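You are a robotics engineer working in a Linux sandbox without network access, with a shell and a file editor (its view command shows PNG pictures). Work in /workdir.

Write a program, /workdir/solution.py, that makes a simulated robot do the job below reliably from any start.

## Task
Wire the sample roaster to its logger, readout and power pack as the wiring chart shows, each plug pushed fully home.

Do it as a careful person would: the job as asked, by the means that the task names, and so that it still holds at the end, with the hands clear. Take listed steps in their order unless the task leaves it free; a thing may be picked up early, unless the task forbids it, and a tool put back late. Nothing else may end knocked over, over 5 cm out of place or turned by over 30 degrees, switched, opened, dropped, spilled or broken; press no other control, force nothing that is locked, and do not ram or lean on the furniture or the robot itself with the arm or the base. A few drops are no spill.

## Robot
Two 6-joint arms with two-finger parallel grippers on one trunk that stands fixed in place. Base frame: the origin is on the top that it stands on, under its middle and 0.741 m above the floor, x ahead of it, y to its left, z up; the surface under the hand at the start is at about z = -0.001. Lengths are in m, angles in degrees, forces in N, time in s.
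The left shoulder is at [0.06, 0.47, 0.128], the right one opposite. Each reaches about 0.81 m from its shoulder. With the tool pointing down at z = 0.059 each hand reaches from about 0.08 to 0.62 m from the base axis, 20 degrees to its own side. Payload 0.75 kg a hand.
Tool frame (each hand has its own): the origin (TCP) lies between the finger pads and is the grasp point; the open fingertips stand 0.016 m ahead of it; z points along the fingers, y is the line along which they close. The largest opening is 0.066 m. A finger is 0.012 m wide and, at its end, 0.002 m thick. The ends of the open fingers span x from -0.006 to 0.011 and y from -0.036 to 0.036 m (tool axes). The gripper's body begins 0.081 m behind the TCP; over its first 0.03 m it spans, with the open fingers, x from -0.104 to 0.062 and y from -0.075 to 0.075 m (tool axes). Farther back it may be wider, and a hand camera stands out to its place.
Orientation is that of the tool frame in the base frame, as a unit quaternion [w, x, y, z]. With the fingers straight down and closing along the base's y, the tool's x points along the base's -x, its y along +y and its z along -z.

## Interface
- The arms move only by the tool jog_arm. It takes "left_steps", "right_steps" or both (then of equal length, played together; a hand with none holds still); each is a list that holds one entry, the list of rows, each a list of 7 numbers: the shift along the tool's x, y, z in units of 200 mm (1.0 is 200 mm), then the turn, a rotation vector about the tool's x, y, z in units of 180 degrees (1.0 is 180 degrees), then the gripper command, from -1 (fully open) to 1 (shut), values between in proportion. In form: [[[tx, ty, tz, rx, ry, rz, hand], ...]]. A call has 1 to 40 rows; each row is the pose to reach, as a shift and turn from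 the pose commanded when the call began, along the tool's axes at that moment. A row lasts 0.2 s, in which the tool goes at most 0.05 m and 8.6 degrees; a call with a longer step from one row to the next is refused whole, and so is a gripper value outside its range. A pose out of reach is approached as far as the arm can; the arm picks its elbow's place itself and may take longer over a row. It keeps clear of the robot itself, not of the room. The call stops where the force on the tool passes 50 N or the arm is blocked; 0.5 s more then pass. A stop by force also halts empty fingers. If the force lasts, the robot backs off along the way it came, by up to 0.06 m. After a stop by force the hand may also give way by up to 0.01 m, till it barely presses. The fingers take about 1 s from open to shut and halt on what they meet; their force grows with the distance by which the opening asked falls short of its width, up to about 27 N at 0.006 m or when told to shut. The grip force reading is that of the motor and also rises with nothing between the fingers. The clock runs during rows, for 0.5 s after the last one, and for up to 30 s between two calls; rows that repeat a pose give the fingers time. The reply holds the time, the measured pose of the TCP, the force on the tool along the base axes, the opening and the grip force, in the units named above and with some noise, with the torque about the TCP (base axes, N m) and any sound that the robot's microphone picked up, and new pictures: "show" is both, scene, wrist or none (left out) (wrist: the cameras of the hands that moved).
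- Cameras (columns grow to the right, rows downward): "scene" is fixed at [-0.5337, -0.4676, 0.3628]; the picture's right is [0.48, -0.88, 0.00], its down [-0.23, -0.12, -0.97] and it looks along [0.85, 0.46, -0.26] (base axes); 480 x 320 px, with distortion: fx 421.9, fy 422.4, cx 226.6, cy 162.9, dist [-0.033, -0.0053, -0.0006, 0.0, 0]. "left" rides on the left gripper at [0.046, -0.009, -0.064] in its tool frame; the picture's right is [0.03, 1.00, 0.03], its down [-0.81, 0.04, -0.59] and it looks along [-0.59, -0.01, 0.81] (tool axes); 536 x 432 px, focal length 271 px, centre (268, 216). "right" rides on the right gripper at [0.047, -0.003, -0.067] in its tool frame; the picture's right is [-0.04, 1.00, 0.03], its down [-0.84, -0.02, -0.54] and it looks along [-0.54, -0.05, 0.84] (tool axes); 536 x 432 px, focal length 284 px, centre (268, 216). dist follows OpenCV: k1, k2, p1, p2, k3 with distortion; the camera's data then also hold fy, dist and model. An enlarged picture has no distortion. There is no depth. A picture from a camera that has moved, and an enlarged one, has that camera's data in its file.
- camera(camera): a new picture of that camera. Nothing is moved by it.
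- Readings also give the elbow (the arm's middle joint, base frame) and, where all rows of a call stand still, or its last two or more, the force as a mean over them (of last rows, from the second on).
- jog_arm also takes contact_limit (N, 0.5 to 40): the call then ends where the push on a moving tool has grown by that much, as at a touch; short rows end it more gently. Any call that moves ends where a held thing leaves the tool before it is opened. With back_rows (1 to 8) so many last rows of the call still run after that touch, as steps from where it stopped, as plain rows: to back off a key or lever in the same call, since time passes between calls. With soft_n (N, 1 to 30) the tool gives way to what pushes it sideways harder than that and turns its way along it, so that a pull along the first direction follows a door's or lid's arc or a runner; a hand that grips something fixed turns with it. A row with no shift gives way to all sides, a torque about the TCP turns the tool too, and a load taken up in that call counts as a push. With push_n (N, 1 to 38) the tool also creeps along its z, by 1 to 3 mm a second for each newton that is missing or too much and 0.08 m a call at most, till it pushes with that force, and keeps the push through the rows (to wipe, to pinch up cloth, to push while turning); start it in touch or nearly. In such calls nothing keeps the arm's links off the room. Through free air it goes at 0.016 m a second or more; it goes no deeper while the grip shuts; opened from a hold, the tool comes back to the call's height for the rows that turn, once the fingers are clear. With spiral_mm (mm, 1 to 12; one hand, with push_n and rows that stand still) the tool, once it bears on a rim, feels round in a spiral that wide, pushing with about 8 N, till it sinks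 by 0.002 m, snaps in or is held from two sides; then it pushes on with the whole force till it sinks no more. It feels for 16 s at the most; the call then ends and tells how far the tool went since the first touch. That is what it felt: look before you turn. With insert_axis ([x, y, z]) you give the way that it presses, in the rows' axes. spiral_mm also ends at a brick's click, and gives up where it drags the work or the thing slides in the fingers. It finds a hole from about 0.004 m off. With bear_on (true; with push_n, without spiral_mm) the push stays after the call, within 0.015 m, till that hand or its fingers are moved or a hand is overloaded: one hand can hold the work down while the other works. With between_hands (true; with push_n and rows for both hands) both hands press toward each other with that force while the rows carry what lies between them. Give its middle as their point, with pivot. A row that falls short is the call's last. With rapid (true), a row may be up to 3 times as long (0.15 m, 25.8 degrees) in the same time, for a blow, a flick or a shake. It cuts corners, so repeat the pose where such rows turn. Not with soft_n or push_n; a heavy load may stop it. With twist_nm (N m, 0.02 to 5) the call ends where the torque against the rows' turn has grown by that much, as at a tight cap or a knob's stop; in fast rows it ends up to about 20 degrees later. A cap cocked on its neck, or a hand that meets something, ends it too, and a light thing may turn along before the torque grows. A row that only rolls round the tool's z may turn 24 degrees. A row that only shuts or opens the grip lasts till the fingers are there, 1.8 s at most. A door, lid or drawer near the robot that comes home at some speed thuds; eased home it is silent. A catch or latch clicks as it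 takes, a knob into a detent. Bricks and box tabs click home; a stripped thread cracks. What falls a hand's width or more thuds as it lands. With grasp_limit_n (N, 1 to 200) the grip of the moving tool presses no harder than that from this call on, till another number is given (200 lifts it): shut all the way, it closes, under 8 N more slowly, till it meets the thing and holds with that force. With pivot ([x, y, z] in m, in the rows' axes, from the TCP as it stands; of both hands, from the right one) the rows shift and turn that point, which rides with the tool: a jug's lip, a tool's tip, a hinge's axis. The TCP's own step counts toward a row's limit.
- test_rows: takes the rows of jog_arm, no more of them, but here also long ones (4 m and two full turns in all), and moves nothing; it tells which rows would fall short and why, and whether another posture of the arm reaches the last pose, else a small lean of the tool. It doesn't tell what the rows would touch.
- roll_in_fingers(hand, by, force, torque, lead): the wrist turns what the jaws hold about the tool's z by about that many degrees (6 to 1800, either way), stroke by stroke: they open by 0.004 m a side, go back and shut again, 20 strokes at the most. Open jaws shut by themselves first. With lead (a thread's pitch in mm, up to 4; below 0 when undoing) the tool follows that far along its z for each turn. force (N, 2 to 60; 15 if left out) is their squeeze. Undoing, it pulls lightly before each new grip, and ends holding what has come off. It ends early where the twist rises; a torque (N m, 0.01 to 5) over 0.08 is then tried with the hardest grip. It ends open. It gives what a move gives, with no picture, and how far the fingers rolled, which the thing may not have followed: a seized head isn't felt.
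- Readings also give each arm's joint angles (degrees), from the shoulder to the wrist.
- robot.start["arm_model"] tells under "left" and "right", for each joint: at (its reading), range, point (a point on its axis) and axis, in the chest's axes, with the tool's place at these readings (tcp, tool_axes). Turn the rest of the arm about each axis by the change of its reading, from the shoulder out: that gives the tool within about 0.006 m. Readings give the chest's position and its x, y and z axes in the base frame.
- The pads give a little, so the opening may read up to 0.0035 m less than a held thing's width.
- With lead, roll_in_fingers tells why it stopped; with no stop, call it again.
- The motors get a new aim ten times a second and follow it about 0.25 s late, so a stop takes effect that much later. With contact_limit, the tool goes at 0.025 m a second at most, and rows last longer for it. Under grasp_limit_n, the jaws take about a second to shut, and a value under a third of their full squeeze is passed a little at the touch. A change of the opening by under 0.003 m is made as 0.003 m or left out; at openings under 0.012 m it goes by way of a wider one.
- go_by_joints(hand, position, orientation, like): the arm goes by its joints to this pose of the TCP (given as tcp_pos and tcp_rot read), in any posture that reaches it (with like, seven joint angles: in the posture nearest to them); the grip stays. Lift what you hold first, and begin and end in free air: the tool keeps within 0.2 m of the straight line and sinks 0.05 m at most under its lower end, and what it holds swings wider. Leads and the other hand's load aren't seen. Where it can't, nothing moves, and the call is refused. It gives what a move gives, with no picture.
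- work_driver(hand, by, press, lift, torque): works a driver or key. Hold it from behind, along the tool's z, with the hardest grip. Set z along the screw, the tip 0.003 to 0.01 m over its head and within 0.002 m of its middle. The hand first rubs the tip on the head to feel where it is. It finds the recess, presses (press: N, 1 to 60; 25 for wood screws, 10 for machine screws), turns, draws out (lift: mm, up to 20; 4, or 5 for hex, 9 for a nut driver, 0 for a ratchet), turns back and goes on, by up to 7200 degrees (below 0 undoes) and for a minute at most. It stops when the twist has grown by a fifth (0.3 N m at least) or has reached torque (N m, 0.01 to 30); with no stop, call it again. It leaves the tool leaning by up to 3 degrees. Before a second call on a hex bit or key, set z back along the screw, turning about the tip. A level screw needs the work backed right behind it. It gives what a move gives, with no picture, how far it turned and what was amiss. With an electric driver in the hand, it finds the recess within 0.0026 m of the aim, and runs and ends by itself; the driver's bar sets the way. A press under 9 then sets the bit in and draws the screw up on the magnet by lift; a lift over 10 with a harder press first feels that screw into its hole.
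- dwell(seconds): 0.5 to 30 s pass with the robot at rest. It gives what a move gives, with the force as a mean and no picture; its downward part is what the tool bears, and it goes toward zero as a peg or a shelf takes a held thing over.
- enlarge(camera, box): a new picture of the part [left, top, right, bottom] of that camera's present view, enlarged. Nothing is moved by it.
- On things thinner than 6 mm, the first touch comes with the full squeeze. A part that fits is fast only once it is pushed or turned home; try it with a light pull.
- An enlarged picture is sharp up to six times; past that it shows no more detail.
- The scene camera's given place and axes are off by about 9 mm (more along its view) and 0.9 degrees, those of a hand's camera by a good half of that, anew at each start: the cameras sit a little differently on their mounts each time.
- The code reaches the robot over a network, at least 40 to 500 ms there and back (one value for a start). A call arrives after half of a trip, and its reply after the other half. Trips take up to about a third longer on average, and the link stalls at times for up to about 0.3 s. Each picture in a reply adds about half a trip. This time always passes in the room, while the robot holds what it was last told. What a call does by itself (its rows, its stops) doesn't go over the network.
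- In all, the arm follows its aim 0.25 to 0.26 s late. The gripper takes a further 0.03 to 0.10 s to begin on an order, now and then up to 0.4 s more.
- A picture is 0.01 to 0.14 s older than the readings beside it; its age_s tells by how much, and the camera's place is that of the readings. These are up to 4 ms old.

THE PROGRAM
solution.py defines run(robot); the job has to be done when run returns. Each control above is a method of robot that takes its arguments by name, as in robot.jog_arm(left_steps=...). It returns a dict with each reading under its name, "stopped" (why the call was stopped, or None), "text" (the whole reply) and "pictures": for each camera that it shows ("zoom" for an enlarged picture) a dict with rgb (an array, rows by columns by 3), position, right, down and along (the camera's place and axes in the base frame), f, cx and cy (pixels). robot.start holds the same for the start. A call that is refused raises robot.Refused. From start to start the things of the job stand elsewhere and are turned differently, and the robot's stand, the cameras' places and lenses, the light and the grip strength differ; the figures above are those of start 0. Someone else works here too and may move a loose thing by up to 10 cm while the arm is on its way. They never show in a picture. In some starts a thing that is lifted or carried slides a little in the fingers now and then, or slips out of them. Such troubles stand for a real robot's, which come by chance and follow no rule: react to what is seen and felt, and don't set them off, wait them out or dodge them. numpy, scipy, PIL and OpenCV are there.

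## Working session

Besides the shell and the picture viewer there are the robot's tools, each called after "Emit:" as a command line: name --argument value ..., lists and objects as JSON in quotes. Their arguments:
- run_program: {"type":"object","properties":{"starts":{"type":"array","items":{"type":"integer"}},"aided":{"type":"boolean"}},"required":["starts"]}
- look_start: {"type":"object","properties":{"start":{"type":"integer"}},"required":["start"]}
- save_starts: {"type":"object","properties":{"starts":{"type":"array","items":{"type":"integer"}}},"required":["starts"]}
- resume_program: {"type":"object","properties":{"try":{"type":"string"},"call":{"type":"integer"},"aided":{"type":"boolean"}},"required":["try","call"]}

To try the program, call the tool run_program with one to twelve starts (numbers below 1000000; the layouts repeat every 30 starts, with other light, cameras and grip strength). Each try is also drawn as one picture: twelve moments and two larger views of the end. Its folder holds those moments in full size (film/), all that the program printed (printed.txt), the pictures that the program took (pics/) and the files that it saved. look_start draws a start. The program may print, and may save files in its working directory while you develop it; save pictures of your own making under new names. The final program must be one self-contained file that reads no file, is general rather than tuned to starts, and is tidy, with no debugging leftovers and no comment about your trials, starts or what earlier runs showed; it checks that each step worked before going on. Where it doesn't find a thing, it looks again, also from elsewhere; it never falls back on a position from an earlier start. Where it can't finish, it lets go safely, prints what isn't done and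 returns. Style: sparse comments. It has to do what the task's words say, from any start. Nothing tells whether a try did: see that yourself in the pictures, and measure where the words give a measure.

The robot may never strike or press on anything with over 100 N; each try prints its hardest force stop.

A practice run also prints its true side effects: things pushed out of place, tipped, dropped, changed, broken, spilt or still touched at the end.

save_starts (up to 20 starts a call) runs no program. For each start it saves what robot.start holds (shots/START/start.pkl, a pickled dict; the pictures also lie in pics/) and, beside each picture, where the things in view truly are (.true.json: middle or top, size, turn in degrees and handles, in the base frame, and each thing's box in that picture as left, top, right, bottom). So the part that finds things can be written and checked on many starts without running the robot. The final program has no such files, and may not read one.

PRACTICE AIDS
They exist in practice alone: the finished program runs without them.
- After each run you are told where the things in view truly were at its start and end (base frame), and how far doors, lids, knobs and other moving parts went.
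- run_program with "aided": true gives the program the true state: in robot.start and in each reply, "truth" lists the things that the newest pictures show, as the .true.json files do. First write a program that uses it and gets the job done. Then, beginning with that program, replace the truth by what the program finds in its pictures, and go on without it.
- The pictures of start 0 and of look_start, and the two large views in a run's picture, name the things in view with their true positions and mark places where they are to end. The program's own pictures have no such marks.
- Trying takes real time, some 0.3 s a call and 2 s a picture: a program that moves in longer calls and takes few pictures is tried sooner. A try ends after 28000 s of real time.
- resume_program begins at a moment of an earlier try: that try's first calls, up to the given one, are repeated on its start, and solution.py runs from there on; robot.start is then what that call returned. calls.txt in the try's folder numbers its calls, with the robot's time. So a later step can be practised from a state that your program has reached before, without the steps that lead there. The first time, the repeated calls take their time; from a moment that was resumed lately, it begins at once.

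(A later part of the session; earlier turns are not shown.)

View /workdir/tmp/m.png

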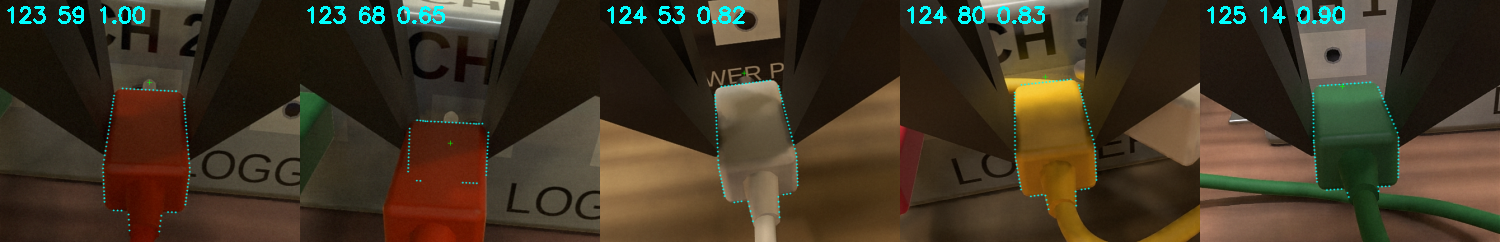

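```bash
cd /workdir && wc -l dev/*.py && cat build.sh tmp/ed.py
```

```text
    25 dev/base0.py
    47 dev/devlib.py
    31 dev/main_c.py
    33 dev/main_f.py
    30 dev/main_m.py
    41 dev/main_survey.py
     2 dev/main_x.py
    71 dev/main_x1.py
    16 dev/p0_dev.py
   357 dev/p1_core.py
   150 dev/p2_calib.py
   170 dev/p3_panel.py
   200 dev/p4_plugs.py
   169 dev/p5_survey.py
   165 dev/p6_bench.py
   492 dev/p7_job.py
    17 dev/xload.py
    40 dev/zdev.py
  2056 total
#!/bin/bash
cd /workdir; cat dev/p[0-9]*.py $@ > solution.py; python3 -m py_compile solution.py
def sub(path,*pairs):
    s=open(path).read()
    for a,b in pairs:
        assert s.count(a)==1,(path,a,s.count(a)); s=s.replace(a,b)
    open(path,'w').write(s)
def between(path,a,b,new):
    s=open(path).read(); i=s.index(a); j=s.index(b,i) if b else len(s); open(path,'w').write(s[:i]+new+s[j:])
```

```bash
cd /workdir && cat dev/p0_dev.py dev/p1_core.py dev/zdev.py
```

```text
import pickle, time, numpy as np
np.set_printoptions(precision=4, suppress=True, linewidth=200)
_KEPT = [0]
LOGFILE = 'log.txt'
def log(*a):
    if LOGFILE is None: print(*a); return
    with open(LOGFILE, 'a') as f: print('[%3d]' % _KEPT[0], *a, file=f)
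def pack(v):
    return dict(arm=v.arm.name, width=v.width, png=cv2.imencode('.png', v.rgb)[1], f=v.f, centre=v.centre, q=v.q, truth=getattr(v, 'truth', None))
def unpack(d, arms):
    v = View.__new__(View); v.arm = [a for a in arms if a.name == d['arm']][0]
    v.width, v.f, v.centre, v.q = d['width'], d['f'], d['centre'], d['q']; v.rgb = cv2.imdecode(d['png'], 1); v.truth = d.get('truth'); v.update(); return v
def keep(tag, views=(), **data):
    if LOGFILE is None: return
    _KEPT[0] += 1
    with open('data.pkl', 'ab') as f: pickle.dump((tag, [pack(v) for v in views], data), f)
"""Wires the sample roaster to its logger, readout and power pack as the wiring chart shows."""
import itertools

import cv2
import numpy as np
from scipy import ndimage
from scipy.optimize import linear_sum_assignment
from scipy.spatial.transform import Rotation

UP = np.array([0.0, 0.0, 1.0])
WIDE = 0.066
JOINTS = [0, 1, 3, 4, 5, 6]
# How far each joint trails its command because of friction.
DEAD_BAND = np.radians([0.23, 0.66, 0.3, 0.1, 0.1, 0.12])
# Each joint's stiffness in N m a radian.
STIFFNESS = np.array([66.0, 265.0, 227.0, 70.0, 45.0, 12.0])
# Two convex pieces of a shut finger, in the tool's frame.
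FINGER = [np.array([[-2, 0, 16.5], [8, 0, 16.5], [8, 1.5, 16.5], [-29, 4.5, -43], [-28, 6, -55], [23, 4.5, -43],
                    [20, 23, -28], [20, 27, -43], [-28, 27, -55]]) / 1000,
          np.array([[20, 4, -30], [28, 4.5, -40], [28, 5, -48], [20, 23, -30], [28, 26, -40], [28, 27, -48],
                    [0, 5, -55], [0, 27, -55]]) / 1000]
FINGERTIP = np.array([0.003, 0.0, 0.0165])
MAST_FOOT = 0.06


class Trouble(Exception):
    """A step did not work out."""


# ---------------------------------------------------------------- geometry

def unit(v):
    v = np.asarray(v, float)
    return v / np.maximum(np.linalg.norm(v, axis=-1, keepdims=True), 1e-12)


def norm(v):
    return np.linalg.norm(v, axis=-1)


def turn(vector):
    return cv2.Rodrigues(np.array(vector, float))[0]


def turn_vector(matrix):
    return Rotation.from_matrix(matrix).as_rotvec()


def pose(axes=np.eye(3), place=(0, 0, 0)):
    result = np.eye(4)
    result[:3, :3], result[:3, 3] = axes, place
    return result


def inverse(frame):
    return pose(frame[:3, :3].T, -frame[:3, :3].T @ frame[:3, 3])


def apply(frame, points):
    return np.asarray(points, float) @ frame[:3, :3].T + frame[:3, 3]


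def shifted(frame, by):
    return pose(frame[:3, :3], frame[:3, 3] + by)


def heading(direction):
    return np.degrees(np.arctan2(direction[1], direction[0]))


def level_pose(place, yaw):
    return pose(turn(UP * np.radians(yaw)), place)


def tool_pose(place, yaw, lean, spin=0.0):
    """The camera faces along yaw; the fingers lean that way from straight down."""
    axes = turn(UP * np.radians(yaw)) @ turn([0, np.radians(180 - lean), 0])
    return pose(axes @ turn(UP * np.radians(spin)), place)


def meet(origins, rays):
    """The point nearest to all the rays."""
    across = np.eye(3) - rays[:, :, None] * rays[:, None, :]
    return np.linalg.solve(across.sum(0) + 1e-9 * np.eye(3), np.einsum('nij,nj->i', across, origins))


def sample(image, pixels):
    """Bilinear values at an array (rows, columns, 2) of pixel places."""
    grid = np.clip(pixels - 0.5, -1e4, 1e4).astype(np.float32)
    return cv2.remap(image, grid, None, cv2.INTER_LINEAR, borderMode=cv2.BORDER_CONSTANT)


def disc(radius):
    size = 2 * int(round(radius)) + 1
    return cv2.getStructuringElement(cv2.MORPH_ELLIPSE, (size, size))


# ---------------------------------------------------------------- arms and cameras

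def camera_pose(picture):
    axes = np.array([picture['right'], picture['down'], picture['along']]).T
    return pose(Rotation.from_matrix(axes).as_matrix(), picture['position'])


class Arm:
    """One arm. Joint values are as the motors read them; poses are the true ones."""

    def __init__(self, robot, name):
        self.robot, self.name = robot, name
        self.side = 1 if name == 'left' else -1
        start = robot.start
        model = start['arm_model'][name]
        chest = np.array(start['chest position'])
        self.axes = unit(np.array(model['axis'])[JOINTS])
        self.points = np.array(model['point'])[JOINTS] + chest
        self.limits = np.radians(model['range'])[JOINTS]
        tool_axes = Rotation.from_matrix(np.array(model['tool_axes']).T).as_matrix()
        self.rest = pose(tool_axes, model['tcp'] + chest)
        self.q = np.radians(model['at'])[JOINTS]
        self.given_mount = inverse(self.rest) @ camera_pose(start['pictures'][name])
        self.rest, self.axes, self.points = self.chain(-self.q)
        self.offset = np.zeros(6)
        self.mount = self.given_mount.copy()
        self.lead = np.zeros(6)
        self.opening = self.width = WIDE
        self.size = start['pictures'][name]['rgb'].shape[1::-1]
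        self.focal = start['pictures'][name]['f']

    def chain(self, q):
        """The tool's pose, and each joint's axis and a point on it."""
        axes, points, rotation, shift = [], [], np.eye(3), np.zeros(3)
        for axis, point, angle in zip(self.axes, self.points, q):
            axes.append(rotation @ axis)
            points.append(rotation @ point + shift)
            rotation = rotation @ turn(axis * angle)
            shift = points[-1] - rotation @ point
        return pose(rotation, shift) @ self.rest, np.array(axes), np.array(points)

    def tool(self, q=None):
        return self.chain((self.q if q is None else q) + self.offset)[0]

    def jacobian(self, q, place=None):
        tool, axes, points = self.chain(q)
        return np.c_[np.cross(axes, (tool[:3, 3] if place is None else place) - points), axes].T

    def polish(self, q, target):
        for _ in range(2):
            tool = self.chain(q)[0]
            error = np.r_[target[:3, 3] - tool[:3, 3], turn_vector(target[:3, :3] @ tool[:3, :3].T)]
            jacobian = self.jacobian(q)
            q = q + np.linalg.solve(jacobian.T @ jacobian + 1e-6 * np.eye(6), jacobian.T @ error)
        return q

    def solve(self, target, reserve=0):
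        """Joint values for a tool pose, elbow up and so many degrees short of awkward postures, or None."""
        def angle(a, b, axis):
            return np.arctan2(np.cross(a, b) @ axis, a @ b - (a @ axis) * (b @ axis))

        shoulder, elbow, wrist = self.points[[1, 2, 4]]
        reach = apply(target @ inverse(self.rest), wrist) - shoulder
        upper, lower = elbow - shoulder, wrist - elbow
        bend = (reach @ reach - upper @ upper - lower @ lower) / (2 * norm(upper) * norm(lower))
        if not 7 + 2 * reserve < np.degrees(np.arccos(np.clip(bend, -1, 1))) < 152 - reserve:
            return None
        q = np.zeros(6)
        q[0] = angle(np.cross(self.axes[1], UP), reach, self.axes[0])
        q[2] = np.arccos(bend) - angle(upper, lower, self.axes[2])
        q[1] = angle(upper + turn(self.axes[2] * q[2]) @ lower, turn(-self.axes[0] * q[0]) @ reach, self.axes[1])
        rest = self.rest[:3, :3]
        twist = rest @ self.chain(q)[0][:3, :3].T @ target[:3, :3] @ rest.T
        roll, pitch, spin = self.axes[3:]
        q[4] = np.arccos(np.clip(spin @ twist @ spin, -1, 1))
        if q[4] < np.radians(9 + reserve):
            return None
        q[3] = angle(turn(pitch * q[4]) @ spin, twist @ spin, roll)
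        q[5] = angle(pitch, turn(-pitch * q[4]) @ turn(-roll * q[3]) @ twist @ pitch, spin)
        q = self.polish(q, target) - self.offset
        margin = np.radians(1 + reserve) + np.abs(self.offset)
        return q if np.all((q > self.limits[:, 0] + margin) & (q < self.limits[:, 1] - margin)) else None

    def posture(self, target):
        q = self.solve(target)
        if q is None:
            raise Trouble(f'the {self.name} arm cannot reach a pose')
        return q

    def route(self, start, goal, count):
        """Joint values that take the TCP along a line that bows round the arm's base; the wrist turns evenly."""
        first, last = (self.tool(q)[:3, 3] - self.points[0] for q in (start, goal))
        result = []
        for part in np.arange(1, count + 1) / count:
            q, place = start + part * (goal - start), first + part * (last - first)
            radius = min(np.interp(part, [0, 1], [norm(first[:2]), norm(last[:2])]), 0.3)
            place[:2] *= max(radius / norm(place[:2]), 1)
            for _ in range(4):
                jacobian = self.jacobian(q + self.offset)[:3, :3]
                error = self.points[0] + place - self.tool(q)[:3, 3]
                q[:3] += np.linalg.solve(jacobian.T @ jacobian + 0.004 * np.eye(3), jacobian.T @ error)
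                q[2] = max(q[2], min(start[2], goal[2]) - 0.05)
            result.append(q)
        return result

    def plan(self, targets, step):
        path = [self.q]
        for target in targets:
            goal = self.posture(target)
            way = norm(target[:3, 3] - self.tool(path[-1])[:3, 3])
            count = int(np.ceil(max(way / step, np.abs(goal - path[-1]).max() / np.radians(9), 1)))
            while True:
                leg = self.route(path[-1], goal, count)
                tools = [self.tool(q) for q in [path[-1]] + leg]
                swing = max(norm(turn_vector(a[:3, :3].T @ b[:3, :3])) for a, b in zip(tools, tools[1:]))
                if swing < np.radians(6.5):
                    break
                count = int(count * swing / np.radians(6.3)) + 1
            path += leg
        return path[1:]

    def commands(self, path):
        """The path with each joint led by its dead band in the way that it goes."""
        lead, mark, result = self.lead.copy(), self.q.copy(), []
        for q in path:
            going = np.abs(q - mark) > np.radians(0.04)
            way = np.sign(q - mark)
            lead = np.where(going, way * np.maximum(DEAD_BAND, lead * way), lead)
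            mark = np.where(going, q, mark)
            result.append(q + lead)
        return result

    def note(self, reply):
        w, x, y, z = reply[self.name + '_tcp_rot']
        read = pose(Rotation.from_quat([x, y, z, w]).as_matrix(), reply[self.name + '_tcp_pos'])
        self.q = self.polish(np.radians(reply[self.name + '_joint angles'])[JOINTS], read)
        self.width = reply[self.name + '_grip_width']

    def send(self, commands):
        """Plays joint commands as rows; self.lead keeps what the last one is ahead of the arm."""
        aim, grip, aims = self.q + self.lead, float(np.clip(1 - 2 * self.opening / WIDE, -1, 1)), []
        for before, after in zip([aim] + commands, commands):
            step = inverse(self.chain(before)[0]) @ self.chain(after)[0]
            parts = 1 + int(max(norm(step[:3, 3]) / 0.046, norm(turn_vector(step[:3, :3])) / np.radians(7)))
            aims += list(np.linspace(before, after, parts + 1)[1:])
        for first in range(0, len(aims), 25):
            base, rows = inverse(self.chain(aim)[0]), []
            for aim in aims[first:first + 25]:
                step = base @ self.chain(aim)[0]
                rows.append(np.r_[step[:3, 3] / 0.2, turn_vector(step[:3, :3]) / np.pi, grip].tolist())
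            try:
                reply = self.robot.jog_arm(**{self.name + '_steps': [rows]})
            except self.robot.Refused as refusal:
                raise Trouble(f'a move of the {self.name} arm was refused') from refusal
            self.note(reply)
            if reply['stopped'] or 'out of reach' in reply['text']:
                self.lead = np.zeros(6)
                return reply
        self.lead = aim - self.q
        return reply

    def go(self, *targets, step=0.035):
        before, path = self.q, self.plan(targets, step)
        commands = self.commands(path)
        stopped = self.send(commands + commands[-1:])['stopped']
        if stopped or norm(self.tool()[:3, 3] - targets[-1][:3, 3]) > 0.025:
            raise Trouble(f'the {self.name} arm did not get where it was sent')
        # A joint that has moved trails by its dead band; the rest of the lead is sag.
        trust = 0.7 * np.clip(np.abs(self.q - before) / np.radians(2), 0, 1)
        self.lead += trust * (np.sign(commands[-1] - path[-1]) * DEAD_BAND - self.lead)
        self.lead = np.clip(self.lead, -DEAD_BAND - 0.008, DEAD_BAND + 0.008)

    def run_up(self, target, way, trust=0.0):
        """Comes to target along way, each joint from one side, so that the joints trail alike every time.

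        trust: the part of the miss that the next run makes up for.
        """
        goal = self.posture(target)
        back = self.posture(shifted(target, -way)) - goal
        lead = -np.sign(back) * DEAD_BAND
        extra = np.sign(back) * np.maximum(3.5 * DEAD_BAND - np.abs(back), 0)
        shares = ((1, 1), (1, 1), (0.75, 0.4), (0.5, 0), (0.25, 0), (0, 0), (0, 0))
        commands = [goal + lead + a * back + b * extra for a, b in shares]
        if self.send([(self.q + self.lead + commands[0]) / 2] + commands)['stopped']:
            raise Trouble(f'the {self.name} hand has met something')
        self.lead += trust * (lead - self.lead)

    def press(self, way, force, point, by):
        """Leans on the soft joints so that a point of the tool pushes level with this force. True if a plug snaps in.

        A hard push also rocks from side to side, which frees a plug that binds.
        """
        jacobian = self.jacobian(self.q + self.offset, apply(self.tool(), point))
        advance = np.linalg.solve(jacobian, np.r_[way, 0, 0, 0])
        give = jacobian[:3] / STIFFNESS
        strain = force * way @ give + by * advance + DEAD_BAND * np.clip(advance / 0.5, -1, 1)
        commands = [self.q + part * strain for part in np.linspace(0, 1, 3 + int(force / 12))[1:]]
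        if force > 22:
            commands += [self.q + strain + 4 * (turn(way * angle) @ UP) @ give for angle in np.arange(9) * np.pi / 4]
        heard = self.send(commands + [self.q + strain])['text']
        return 'snap' in heard + self.send([self.q + self.lead / 2, self.q])['text']

    def set_fingers(self, opening, rows=3):
        self.opening = opening
        self.send([self.q + self.lead] * rows)

    def look(self, around=None, span=0.0):
        """A picture from this hand; enlarged to so many metres round a place if that is given."""
        if around is not None:
            seen = apply(inverse(self.tool() @ self.mount), around)
            size = np.array(self.size, float)
            part = max(span * self.focal / max(seen[2], 0.01) / size[1], 1 / 6)
            if part < 0.9:
                half = size * part / 2
                middle = np.clip(size / 2 + self.focal * seen[:2] / seen[2], half, size - half)
                box = [int(round(v)) for v in (*(middle - half), *(middle + half))]
                return View(self, self.robot.enlarge(camera=self.name, box=box)['pictures']['zoom'])
        return View(self, self.robot.camera(camera=self.name)['pictures'][self.name])


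class View:
    """A picture from a hand's camera, with the arm's posture at the time."""

    def __init__(self, arm, picture):
        self.arm, self.width = arm, arm.width
        self.rgb = np.ascontiguousarray(picture['rgb'], dtype=np.uint8)
        self.f, self.centre = picture['f'], np.array([picture['cx'], picture['cy']], float)
        if np.any(picture.get('dist', 0)):
            lens = np.array([[self.f, 0, picture['cx']], [0, picture.get('fy', self.f), picture['cy']], [0, 0, 1]])
            plain = lens.copy()
            plain[1, 1] = self.f
            self.rgb = cv2.undistort(self.rgb, lens, np.array(picture['dist'], float), None, plain)
        self.q = arm.polish(arm.q, camera_pose(picture) @ inverse(arm.given_mount))
        self.update()

    def update(self):
        self.tool = self.arm.tool(self.q)
        self.pose = self.tool @ self.arm.mount
        self.place = self.pose[:3, 3]

    def project(self, points):
        seen = (np.asarray(points) - self.place) @ self.pose[:3, :3]
        return self.centre + self.f * seen[..., :2] / np.maximum(seen[..., 2:], 1e-4)

    def rays(self, pixels):
        flat = (np.asarray(pixels, float) - self.centre) / self.f
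        return unit(np.concatenate([flat, np.ones_like(flat[..., :1])], -1)) @ self.pose[:3, :3].T

    def onto(self, pixels, point, normal):
        rays = self.rays(pixels)
        return self.place + rays * ((point - self.place) @ normal / (rays @ normal))[..., None]

    def clear(self, margin=0.002):
        """Mask of the pixels that the hand's own fingers leave free."""
        mask = np.ones(self.rgb.shape[:2], np.uint8)
        for side, part in itertools.product((1, -1), FINGER):
            corners = (part + [0, self.width / 2, 0]) * [1, side, 1]
            pixels = np.clip(self.project(apply(self.tool, corners)), -2e4, 2e4)
            cv2.fillConvexPoly(mask, cv2.convexHull(pixels.astype(np.int32)), 0)
        return (cv2.distanceTransform(mask, cv2.DIST_L2, 3) > margin * self.f / 0.09).astype(np.uint8)


class Spy:
    def __init__(s, r): s.r = r; s.start = r.start; s.Refused = r.Refused; s.truth = None
    def __getattr__(s, n):
        def call(**k):
            o = getattr(s.r, n)(**k)
            if o.get('pictures'): s.truth = o.get('truth')
            if n == 'jog_arm':
                x = [x for x in o['text'].split('\n') if not x.startswith(('left_', 'right_', 'chest', 't:', 'left joints', 'right joints', 'stops so far', 'heard: snap'))]
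                if x: log('   ~', o['t'], [y.replace('approached as far as the arm can','').replace('the commanded pose is now the measured','')[:130] for y in x])
            return o
        return call
_look = Arm.look
def _spy_look(s, *a, **k):
    v = _look(s, *a, **k); v.truth = getattr(s.robot, 'truth', None); return v
Arm.look = _spy_look
_run = run
def run(robot):
    keep('start', start=robot.start); _run(Spy(robot))
_survey = survey
def survey(arms):
    import glob, os
    st = arms[0].robot.start
    key = '/workdir/tmp/cache/%.4f_%.4f_%.2f.pkl' % (st['left_tcp_pos'][0], st['right_tcp_pos'][1], st['pictures']['left']['f'])
    if not os.path.exists(key):
        out = _survey(arms)
        D = {}
        with open('data.pkl', 'rb') as f:
            while f.peek(1):
                t, v, d = pickle.load(f); D[t] = v, d
        try: pickle.dump(D, open(key, 'wb'))
        except OSError as e: log(e)
        return out
    D = pickle.load(open(key, 'rb'))
    for a, (o, m) in zip(arms, D['cal'][1]['cal']): a.offset, a.mount = o, m
    keep('cal', **D['cal'][1])
    V = {k: [unpack(x, arms) for x in D[k][0]] for k in ('far', 'above', 'near', 'reading')}
    for a in arms: a.go(parked(a))
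    return interpret(arms, D['cal'][1]['points'], V['near'], V['reading'] + V['far']), V['above']
```

```bash
cd /workdir && cat dev/p6_bench.py dev/p5_survey.py
```

```text
# ---------------------------------------------------------------- what lies on the bench

CORD_RADIUS = 0.0022


def rolled(frame, angle):
    return frame @ pose(turn([angle, 0, 0]))


def patch(rear, front, right, left, step=0.001):
    x, y = np.mgrid[rear:front + step / 2:step, right:left + step / 2:step].reshape(2, -1)
    return np.c_[x, y, np.zeros_like(x)]


class Plug:
    def __init__(self, colour, frame):
        self.colour, self.frame = colour, frame

    @property
    def place(self):
        return self.frame[:3, 3]

    def upright(self):
        """The frame for gripping: y across the two sides that stand steepest, and not far from level."""
        roll = np.arctan2(self.frame[2, 1], self.frame[2, 2])
        return rolled(self.frame, np.clip((roll + np.pi / 4) % (np.pi / 2) - np.pi / 4, -0.2, 0.2) - roll)


class Bench:
    """The loose plugs, and a map of the leads' colours with a millimetre a cell, as last seen."""

    CORNER = np.array([-0.6, -1.0])

    def __init__(self, work, views):
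        self.work, self.plugs, self.mistakes, self.scales = work, [], [], []
        self.marks = np.zeros((1800, 2000), np.uint8)
        self.lost_at = {}
        for view in views:
            self.note(view)

    @property
    def scale(self):
        return np.median(self.scales or [1.015])

    def marks_at(self, places, colour):
        """Which of the places the lead of this colour takes up, and which the other leads."""
        cells = np.round((places[..., :2] - self.CORNER) * 1000).astype(int)
        marks = self.marks[cells[..., 0], cells[..., 1]]
        own = marks == COLOURS.index(colour) + 1
        return own, (marks > 0) & ~own

    def clutter(self, frame, area, colour):
        return self.marks_at(apply(frame, area), colour)[1].mean()

    def loose(self, colour):
        return [plug for plug in self.plugs if plug.colour == colour]

    def trace(self, plug, length):
        """Frames 5 mm apart along the plug's cord, with x toward the plug."""
        line = patch(-0.014, -0.002, -0.001, 0.001)
        flanks = np.r_[line + [0, 0.007, 0], line - [0, 0.007, 0]]
        frames = [level_pose(apply(plug.frame, [-0.017, 0, 0]), heading(plug.frame[:3, 0]))]
        sure = 0
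        while len(frames) * 0.005 <= length and len(frames) < sure + 5:
            trials = []
            for bend in (0, -7, 7, -15, 15, -25, 25, -38, 38):
                frame = frames[-1] @ level_pose((0, 0, 0), bend)
                on, beside = (self.marks_at(apply(frame, area), plug.colour)[0].mean() for area in (line, flanks))
                trials.append((on - beside - abs(bend) / 200, frame))
            merit, frame = max(trials, key=lambda trial: trial[0])
            frames[-1:] = frame, shifted(frame, -0.005 * frame[:3, 0])
            if merit > 0.35:
                sure = len(frames) - 1
        return frames[:sure]

    def note(self, view):
        work = self.work
        top = Top(view, work.level + BODY[2], work.white[view.arm], work.fronts)
        row, column = np.round((top.corner[:2] - self.CORNER) * 1000).astype(int)
        marks = self.marks[row:row + 600, column:column + 600]
        marks[top.seen] = 0
        for number, colour in enumerate(COLOURS):
            marks[top.leads[colour]] = number + 1
        expected = [plug for plug in self.plugs if top.shows(plug.place, 0.03)]
        self.plugs = [plug for plug in self.plugs if plug not in expected]
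        seated = [(socket.colour, view.onto(view.project(socket.place - BODY[0] * work.ahead), top.corner, UP))
                  for socket in work.sockets if socket.filled]
        for colour in COLOURS:
            for _, frame in sorted(top.plugs(colour), key=lambda found: -found[0]):
                known = seated + self.mistakes + [(plug.colour, plug.place) for plug in self.plugs]
                if not top.shows(frame[:3, 3], 0.014) or any(
                        other == colour and norm(place - frame[:3, 3]) < 0.016 for other, place in known):
                    continue
                both = [Plug(colour, frame @ level_pose((0, 0, 0), flip)) for flip in (0, 180)]
                cords = [len(self.trace(plug, 0.03)) for plug in both]
                if max(cords) >= 3:
                    self.plugs.append(both[np.argmax(cords)])
        for plug in expected:
            if all(norm(other.place - plug.place) > 0.03 for other in self.loose(plug.colour)):
                self.lost_at[plug.colour] = plug.place
        keep('top', [view], plugs=[(p.colour, p.frame) for p in self.plugs])
        return top

    def look_down(self, place, arm, aside=0):
        """Looks at a place from above, with this arm if it can."""
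        work = self.work
        for arm in sorted(work.arms, key=lambda other: other is not arm):
            for dip, distance, turned in itertools.product((82, 72, 95, 108, 62), (0.22, 0.18),
                                                           (aside, -25, 25, -55, -90)):
                tool = watch_pose(arm, place, work.yaw + turned * arm.side, dip, distance, 16)
                if work.admits(arm, tool, WIDE, 0.02):
                    work.travel(arm, tool, WIDE)
                    return self.note(arm.look())
        return None

    def search(self, wanted, looks):
        """Looks over the bench until as many plugs of each colour are known as are wanted."""
        work = self.work
        places = apply(work.fronts, patch(-0.56, -0.02, -0.78, 0.78, 0.06)) + (work.level + BODY[2]) * UP
        places = places[(places[:, 0] > -0.04) & (np.abs(places[:, 1]) < np.where(places[:, 0] < 0.17, 0.37, 0.58))]
        for _ in range(looks):
            missing = [colour for colour in wanted if len(self.loose(colour)) < wanted[colour]]
            if not missing or not len(places):
                return
            known = [plug.place for plug in self.loose(missing[0])]
            if known and missing[0] not in self.lost_at:
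                cost = np.abs(norm(places - known[0]) - 0.4)
            else:
                cost = norm(places - self.lost_at.get(missing[0], [0.25, 0, 0]))
            lead = np.argwhere(self.marks[::3, ::3] == COLOURS.index(missing[0]) + 1) * 0.003 + self.CORNER
            if len(lead):
                cost += norm(places[:, None, :2] - lead).min(1)
            place = places[cost.argmin()]
            log('search', missing, place)
            nearer = work.arms[0 if place[1] > 0 else 1]
            top = self.look_down(place, work.busy if work.busy and abs(place[1]) < 0.1 else nearer)
            places = places[norm(places - place) > 0]
            if top:
                places = places[~top.shows(places, 0.045)]

    def inspect(self, plug, arm, aside):
        """Looks closely at where the plug was last seen, and returns it as it lies now."""
        for _ in range(3):
            top = self.look_down(plug.place, arm, aside)
            near = [other for other in self.loose(plug.colour) if norm(other.place - plug.place) < 0.15]
            if not top or not near:
                self.plugs = [other for other in self.plugs if other is not plug]
                raise Trouble(f'the {plug.colour} plug is no longer where it was')
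            before, plug = plug, min(near, key=lambda other: norm(other.place - plug.place))
            if norm(plug.place - before.place) < 0.03:
                break
        view = top.view.arm.look(plug.place, 0.08)
        spread = 0.004, 0.004, 0.0015, 0.1, 0.1, 0.12, 0.003 if self.scales else 0.025
        variants = either_way(y=0.002) + either_way(roll=np.pi / 2)[:1]
        frame, _, share = fit_plug([view], plug.frame, self.scale, spread, variants)
        log('inspect', plug.colour, frame[:3, 3], round(heading(frame[:3, 0])), round(share, 2), 'd', round(self.work.local(frame[:3, 3])[0], 3))
        keep('inspect', [view], plug=frame, scale=self.scale, first=plug.frame)
        if share < 0.4:
            self.plugs.remove(plug)
            self.mistakes.append((plug.colour, plug.place))
            raise Trouble(f'what looked like a {plug.colour} plug is none')
        plug.frame = frame
        return plug


# ---------------------------------------------------------------- the workplace

# Tool poses (place, yaw, lean, spin) well above the bench that turn every joint, for the calibration.
FIRST_LOOKS = {
    'right': [(0.25, -0.20, 0.24, 0, 35, 0), (0.27, -0.05, 0.20, -20, 20, 0), (0.30, -0.05, 0.14, -25, 55, -30),
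              (0.29, -0.20, 0.20, -15, 65, -80), (0.24, -0.20, 0.12, 15, 50, 0), (0.28, -0.29, 0.15, 25, 35, 20)],
    'left': [(0.26, 0.12, 0.24, -20, 35, 0), (0.25, 0.02, 0.22, -10, 20, 0), (0.30, 0.06, 0.15, -5, 60, 70),
             (0.22, 0.08, 0.12, -30, 55, 0), (0.28, 0.18, 0.13, -20, 45, 0), (0.29, 0.21, 0.20, -50, 40, -30)]}
BENCH_LOOKS = [(0.25, 0.08), (0.13, 0.1), (0.16, 0.28), (0.33, 0.24)]
SOCKET_HEIGHT, SOCKET_PITCH = 0.0322, 0.0418
# Rail, bracket, camera and wrist, as boxes in the tool's frame.
HAND = np.array([[[-25, -75, -95], [25, 75, -72]], [[-104, -23, -135], [0, 23, -95]],
                 [[25, -24, -110], [64, 24, -58]], [[-35, -40, -230], [35, 40, -95]]]) / 1000


def wireframe(corners):
    return np.concatenate([np.linspace(a, b, 12) for a, b in itertools.combinations(corners, 2)])


class Workplace:
    """The fixed things, and how the hands get about between them."""

    def __init__(self, arms, fronts, chart, sockets, white):
        self.arms, self.fronts, self.chart, self.sockets, self.white = arms, fronts, chart, sockets, white
        self.ahead, self.yaw = fronts[:3, 0], heading(fronts[:3, 0])
        self.row = apply(inverse(fronts), [socket.place for socket in sockets])
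        self.scale = np.sort(-np.diff(self.row[:, 1]))[:4].mean() / SOCKET_PITCH
        self.level = np.median(self.row[:, 2]) - SOCKET_HEIGHT * self.scale
        self.finger = np.concatenate([wireframe(part) for part in FINGER])
        self.body = np.concatenate([wireframe(box.mean(0) + CORNERS * (box[1] - box[0]) / 2) for box in HAND])
        self.busy = None

    def local(self, points):
        """Places as depth behind the instruments' fronts, distance to the left and height above the bench."""
        x, y, z = apply(inverse(self.fronts), points).T
        return np.array([x - np.interp(y, self.row[::-1, 1], self.row[::-1, 0]), y, z - self.level]).T

    def clearance(self, arm, q, opening):
        """How near the hand comes to instruments, chart, seated plugs, the arms' bases and the mast."""
        tool, _, joints = arm.chain(q + arm.offset)
        finger = self.finger + [0, opening / 2, 0]
        points = apply(tool, np.concatenate([finger, finger * [1, -1, 1], self.body]))
        local, roaster = self.local(points), self.row[:3, 1].mean()
        boxes = [([0, self.row[-1, 1] - 0.042, -1], [1, self.row[0, 1] + 0.042, 0.066]),
                 ([0.036, roaster - 0.07, 0], [1, roaster + 0.07, 0.3])]
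        boxes += [([-0.04, y - 0.009, 0.024], [0, y + 0.009, 0.039])
                  for socket, y in zip(self.sockets, self.row[:, 1]) if socket.filled]
        gaps = [norm(np.maximum(np.maximum(low - local, local - high), 0)).min() for low, high in boxes]
        for other, (radius, top) in itertools.product(self.arms, ((0.108, 0.13), (0.085, 0.22))):
            gaps.append(np.maximum(norm((points - other.points[0])[:, :2]) - radius, points[:, 2] - top).min())
        for (x, y, z), radius in ((points.T, MAST_FOOT), (np.linspace(joints[2], joints[4], 20).T, 0.095)):
            gaps.append(np.hypot(x + 0.3 * np.maximum(z - 0.08, 0), y).min() - radius)
        return min(*gaps, -apply(inverse(self.chart), points)[:, 0].max() - 0.01)

    def admits(self, arm, tool, opening, margin, reserve=4):
        q = arm.solve(tool, reserve)
        return q is not None and self.clearance(arm, q, opening) > margin

    def raised(self, arm, tool, height, back):
        """The pose brought at least that high and that far from the fronts, and into reach."""
        x, _, z = self.local(tool[:3, 3])
        tool = shifted(tool, max(height - z, 0) * UP - max(back + x, 0) * self.ahead)
        out = unit((tool[:3, 3] - arm.points[0]) * [1, 1, 0])
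        for length, way in itertools.product(np.arange(0, 0.11, 0.01), (out, -out, unit(out + UP), UP)):
            if self.admits(arm, shifted(tool, length * way), arm.width, 0.012, 2):
                return shifted(tool, length * way)
        return tool

    def take_way(self, arm, ways, opening, step):
        """Goes along the first of the lists of poses that keeps clear of everything."""
        best, widest = None, 0.0
        ends = [arm.tool(), ways[0][-1]]
        for way in ways:
            if all(arm.solve(tool) is not None for tool in way):
                gap = min([self.clearance(arm, q, opening) for q in arm.plan(way, 0.02)
                           if min(np.abs(arm.tool(q) - end).max() for end in ends) > 0.03] + [0.012])
                if gap > widest:
                    best, widest = way, gap
                if gap >= 0.012:
                    break
        if best is None:
            raise Trouble(f'the {arm.name} hand has no clear way')
        arm.go(*best, step=step)

    def travel(self, arm, goal, opening):
        """Takes the empty hand to a pose, over the leads, once the other arm is out of the way."""
        if self.busy not in (None, arm):
            self.retire()
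        self.busy, start = arm, arm.tool()
        ways = [[self.raised(arm, start, height, -1), self.raised(arm, start, height, back),
                 self.raised(arm, goal, height, back), self.raised(arm, goal, height, -1), goal]
                for height, back in ((0.1, -1), (0.1, 0.1), (0.14, 0.17))]
        widest, arm.opening = max(arm.opening, opening), opening
        self.take_way(arm, ways, widest, 0.035)

    def face(self, place, arm, dips, distances, aside=0):
        """Brings a camera to look at a place, this arm's if it can. Returns the arm, or None."""
        for arm in sorted(self.arms, key=lambda other: other is not arm):
            for dip, distance, turned in itertools.product(dips, distances, (aside, -25, 25, -55, -90)):
                tool = watch_pose(arm, place, self.yaw + turned * arm.side, dip, distance, 16)
                if self.admits(arm, tool, WIDE, 0.015) and (dip > 60 or abs(turned) < 30):
                    self.travel(arm, tool, WIDE)
                    return arm
        return None

    def retire(self):
        if self.busy:
            self.travel(self.busy, parked(self.busy), WIDE)
            self.busy = None


def parked(arm):
    return tool_pose((0.24, arm.side * 0.42, 0.2), -arm.side * 15, -5)


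def watch(arm, target, yaw, dip, distance, drops):
    """A list with the view of target from about that way, or an empty one if the arm cannot get there."""
    for aside, drop in itertools.product((0, -15, 15, -30, 30, -45), drops):
        tool = watch_pose(arm, target, yaw + aside * arm.side, dip, distance, drop)
        if arm.solve(tool) is not None:
            arm.go(tool)
            return [arm.look()]
    return []


def survey(arms):
    """Calibrates the arms and reads chart and labels. Returns the workplace and views of the bench."""
    left, right = arms
    far, above, near, reading = [], [], [], []
    left.go(parked(left))
    for shift in (0.0, -0.03, 0.02):
        try:
            for arm in (right, left):
                for x, y, z, *angles in FIRST_LOOKS[arm.name]:
                    arm.go(tool_pose((x, y + arm.side * abs(shift), z), *angles))
                    far.append(arm.look())
                for x, y in BENCH_LOOKS:
                    arm.go(tool_pose((x, arm.side * (y + abs(shift)), 0.25), 0, -18))
                    above.append(arm.look())
                arm.go(parked(arm))
            (chart, on_chart), (fronts, _) = chart_and_fronts(calibrate(arms, far + above + reading))
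            middle = np.mean(np.percentile(apply(inverse(fronts), on_chart)[:, 1], [1, 99])) + shift
            yaw, centre = heading(fronts[:3, 0]), apply(inverse(chart), apply(fronts, [0, middle, 0]))[1]
            for y in np.arange(0.22, 0.47, 0.06):
                near += watch(left, apply(fronts, [0, middle + y, 0.03]), yaw, 28, 0.17, (20, 0))
            left.go(parked(left))
            for y in np.arange(0.2, -0.29, -0.06):
                near += watch(right, apply(fronts, [0, middle + y, 0.03]), yaw, 28, 0.17, (20, 0))
            for y in (-0.16, -0.08, 0.02, 0.12):
                target = apply(chart, [0, centre + y, (0.16 + shift - chart[2, 3]) / chart[2, 2]])
                reading += watch(right, target, yaw, 22, 0.3, (8, -8))
            right.go(parked(right))
            points = calibrate(arms, far + above + near + reading)
            keep('far', far); keep('above', above); keep('near', near); keep('reading', reading); keep('cal', cal=[(a.offset, a.mount) for a in arms], points=points)
            return interpret(arms, points, near, reading + far), above
        except Trouble as trouble:
            last = trouble
            log('survey', trouble)
            for arm in arms:
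                arm.go(parked(arm))
    raise last


def interpret(arms, points, socket_views, chart_views):
    (chart, _), (fronts, _) = chart_and_fronts(points)
    sockets = assign(read_chart(chart_views, chart), find_sockets(socket_views, fronts))
    return Workplace(arms, fronts, chart, sockets, {arm: paper_colour([view for view in chart_views if view.arm is arm], chart) for arm in arms})
```

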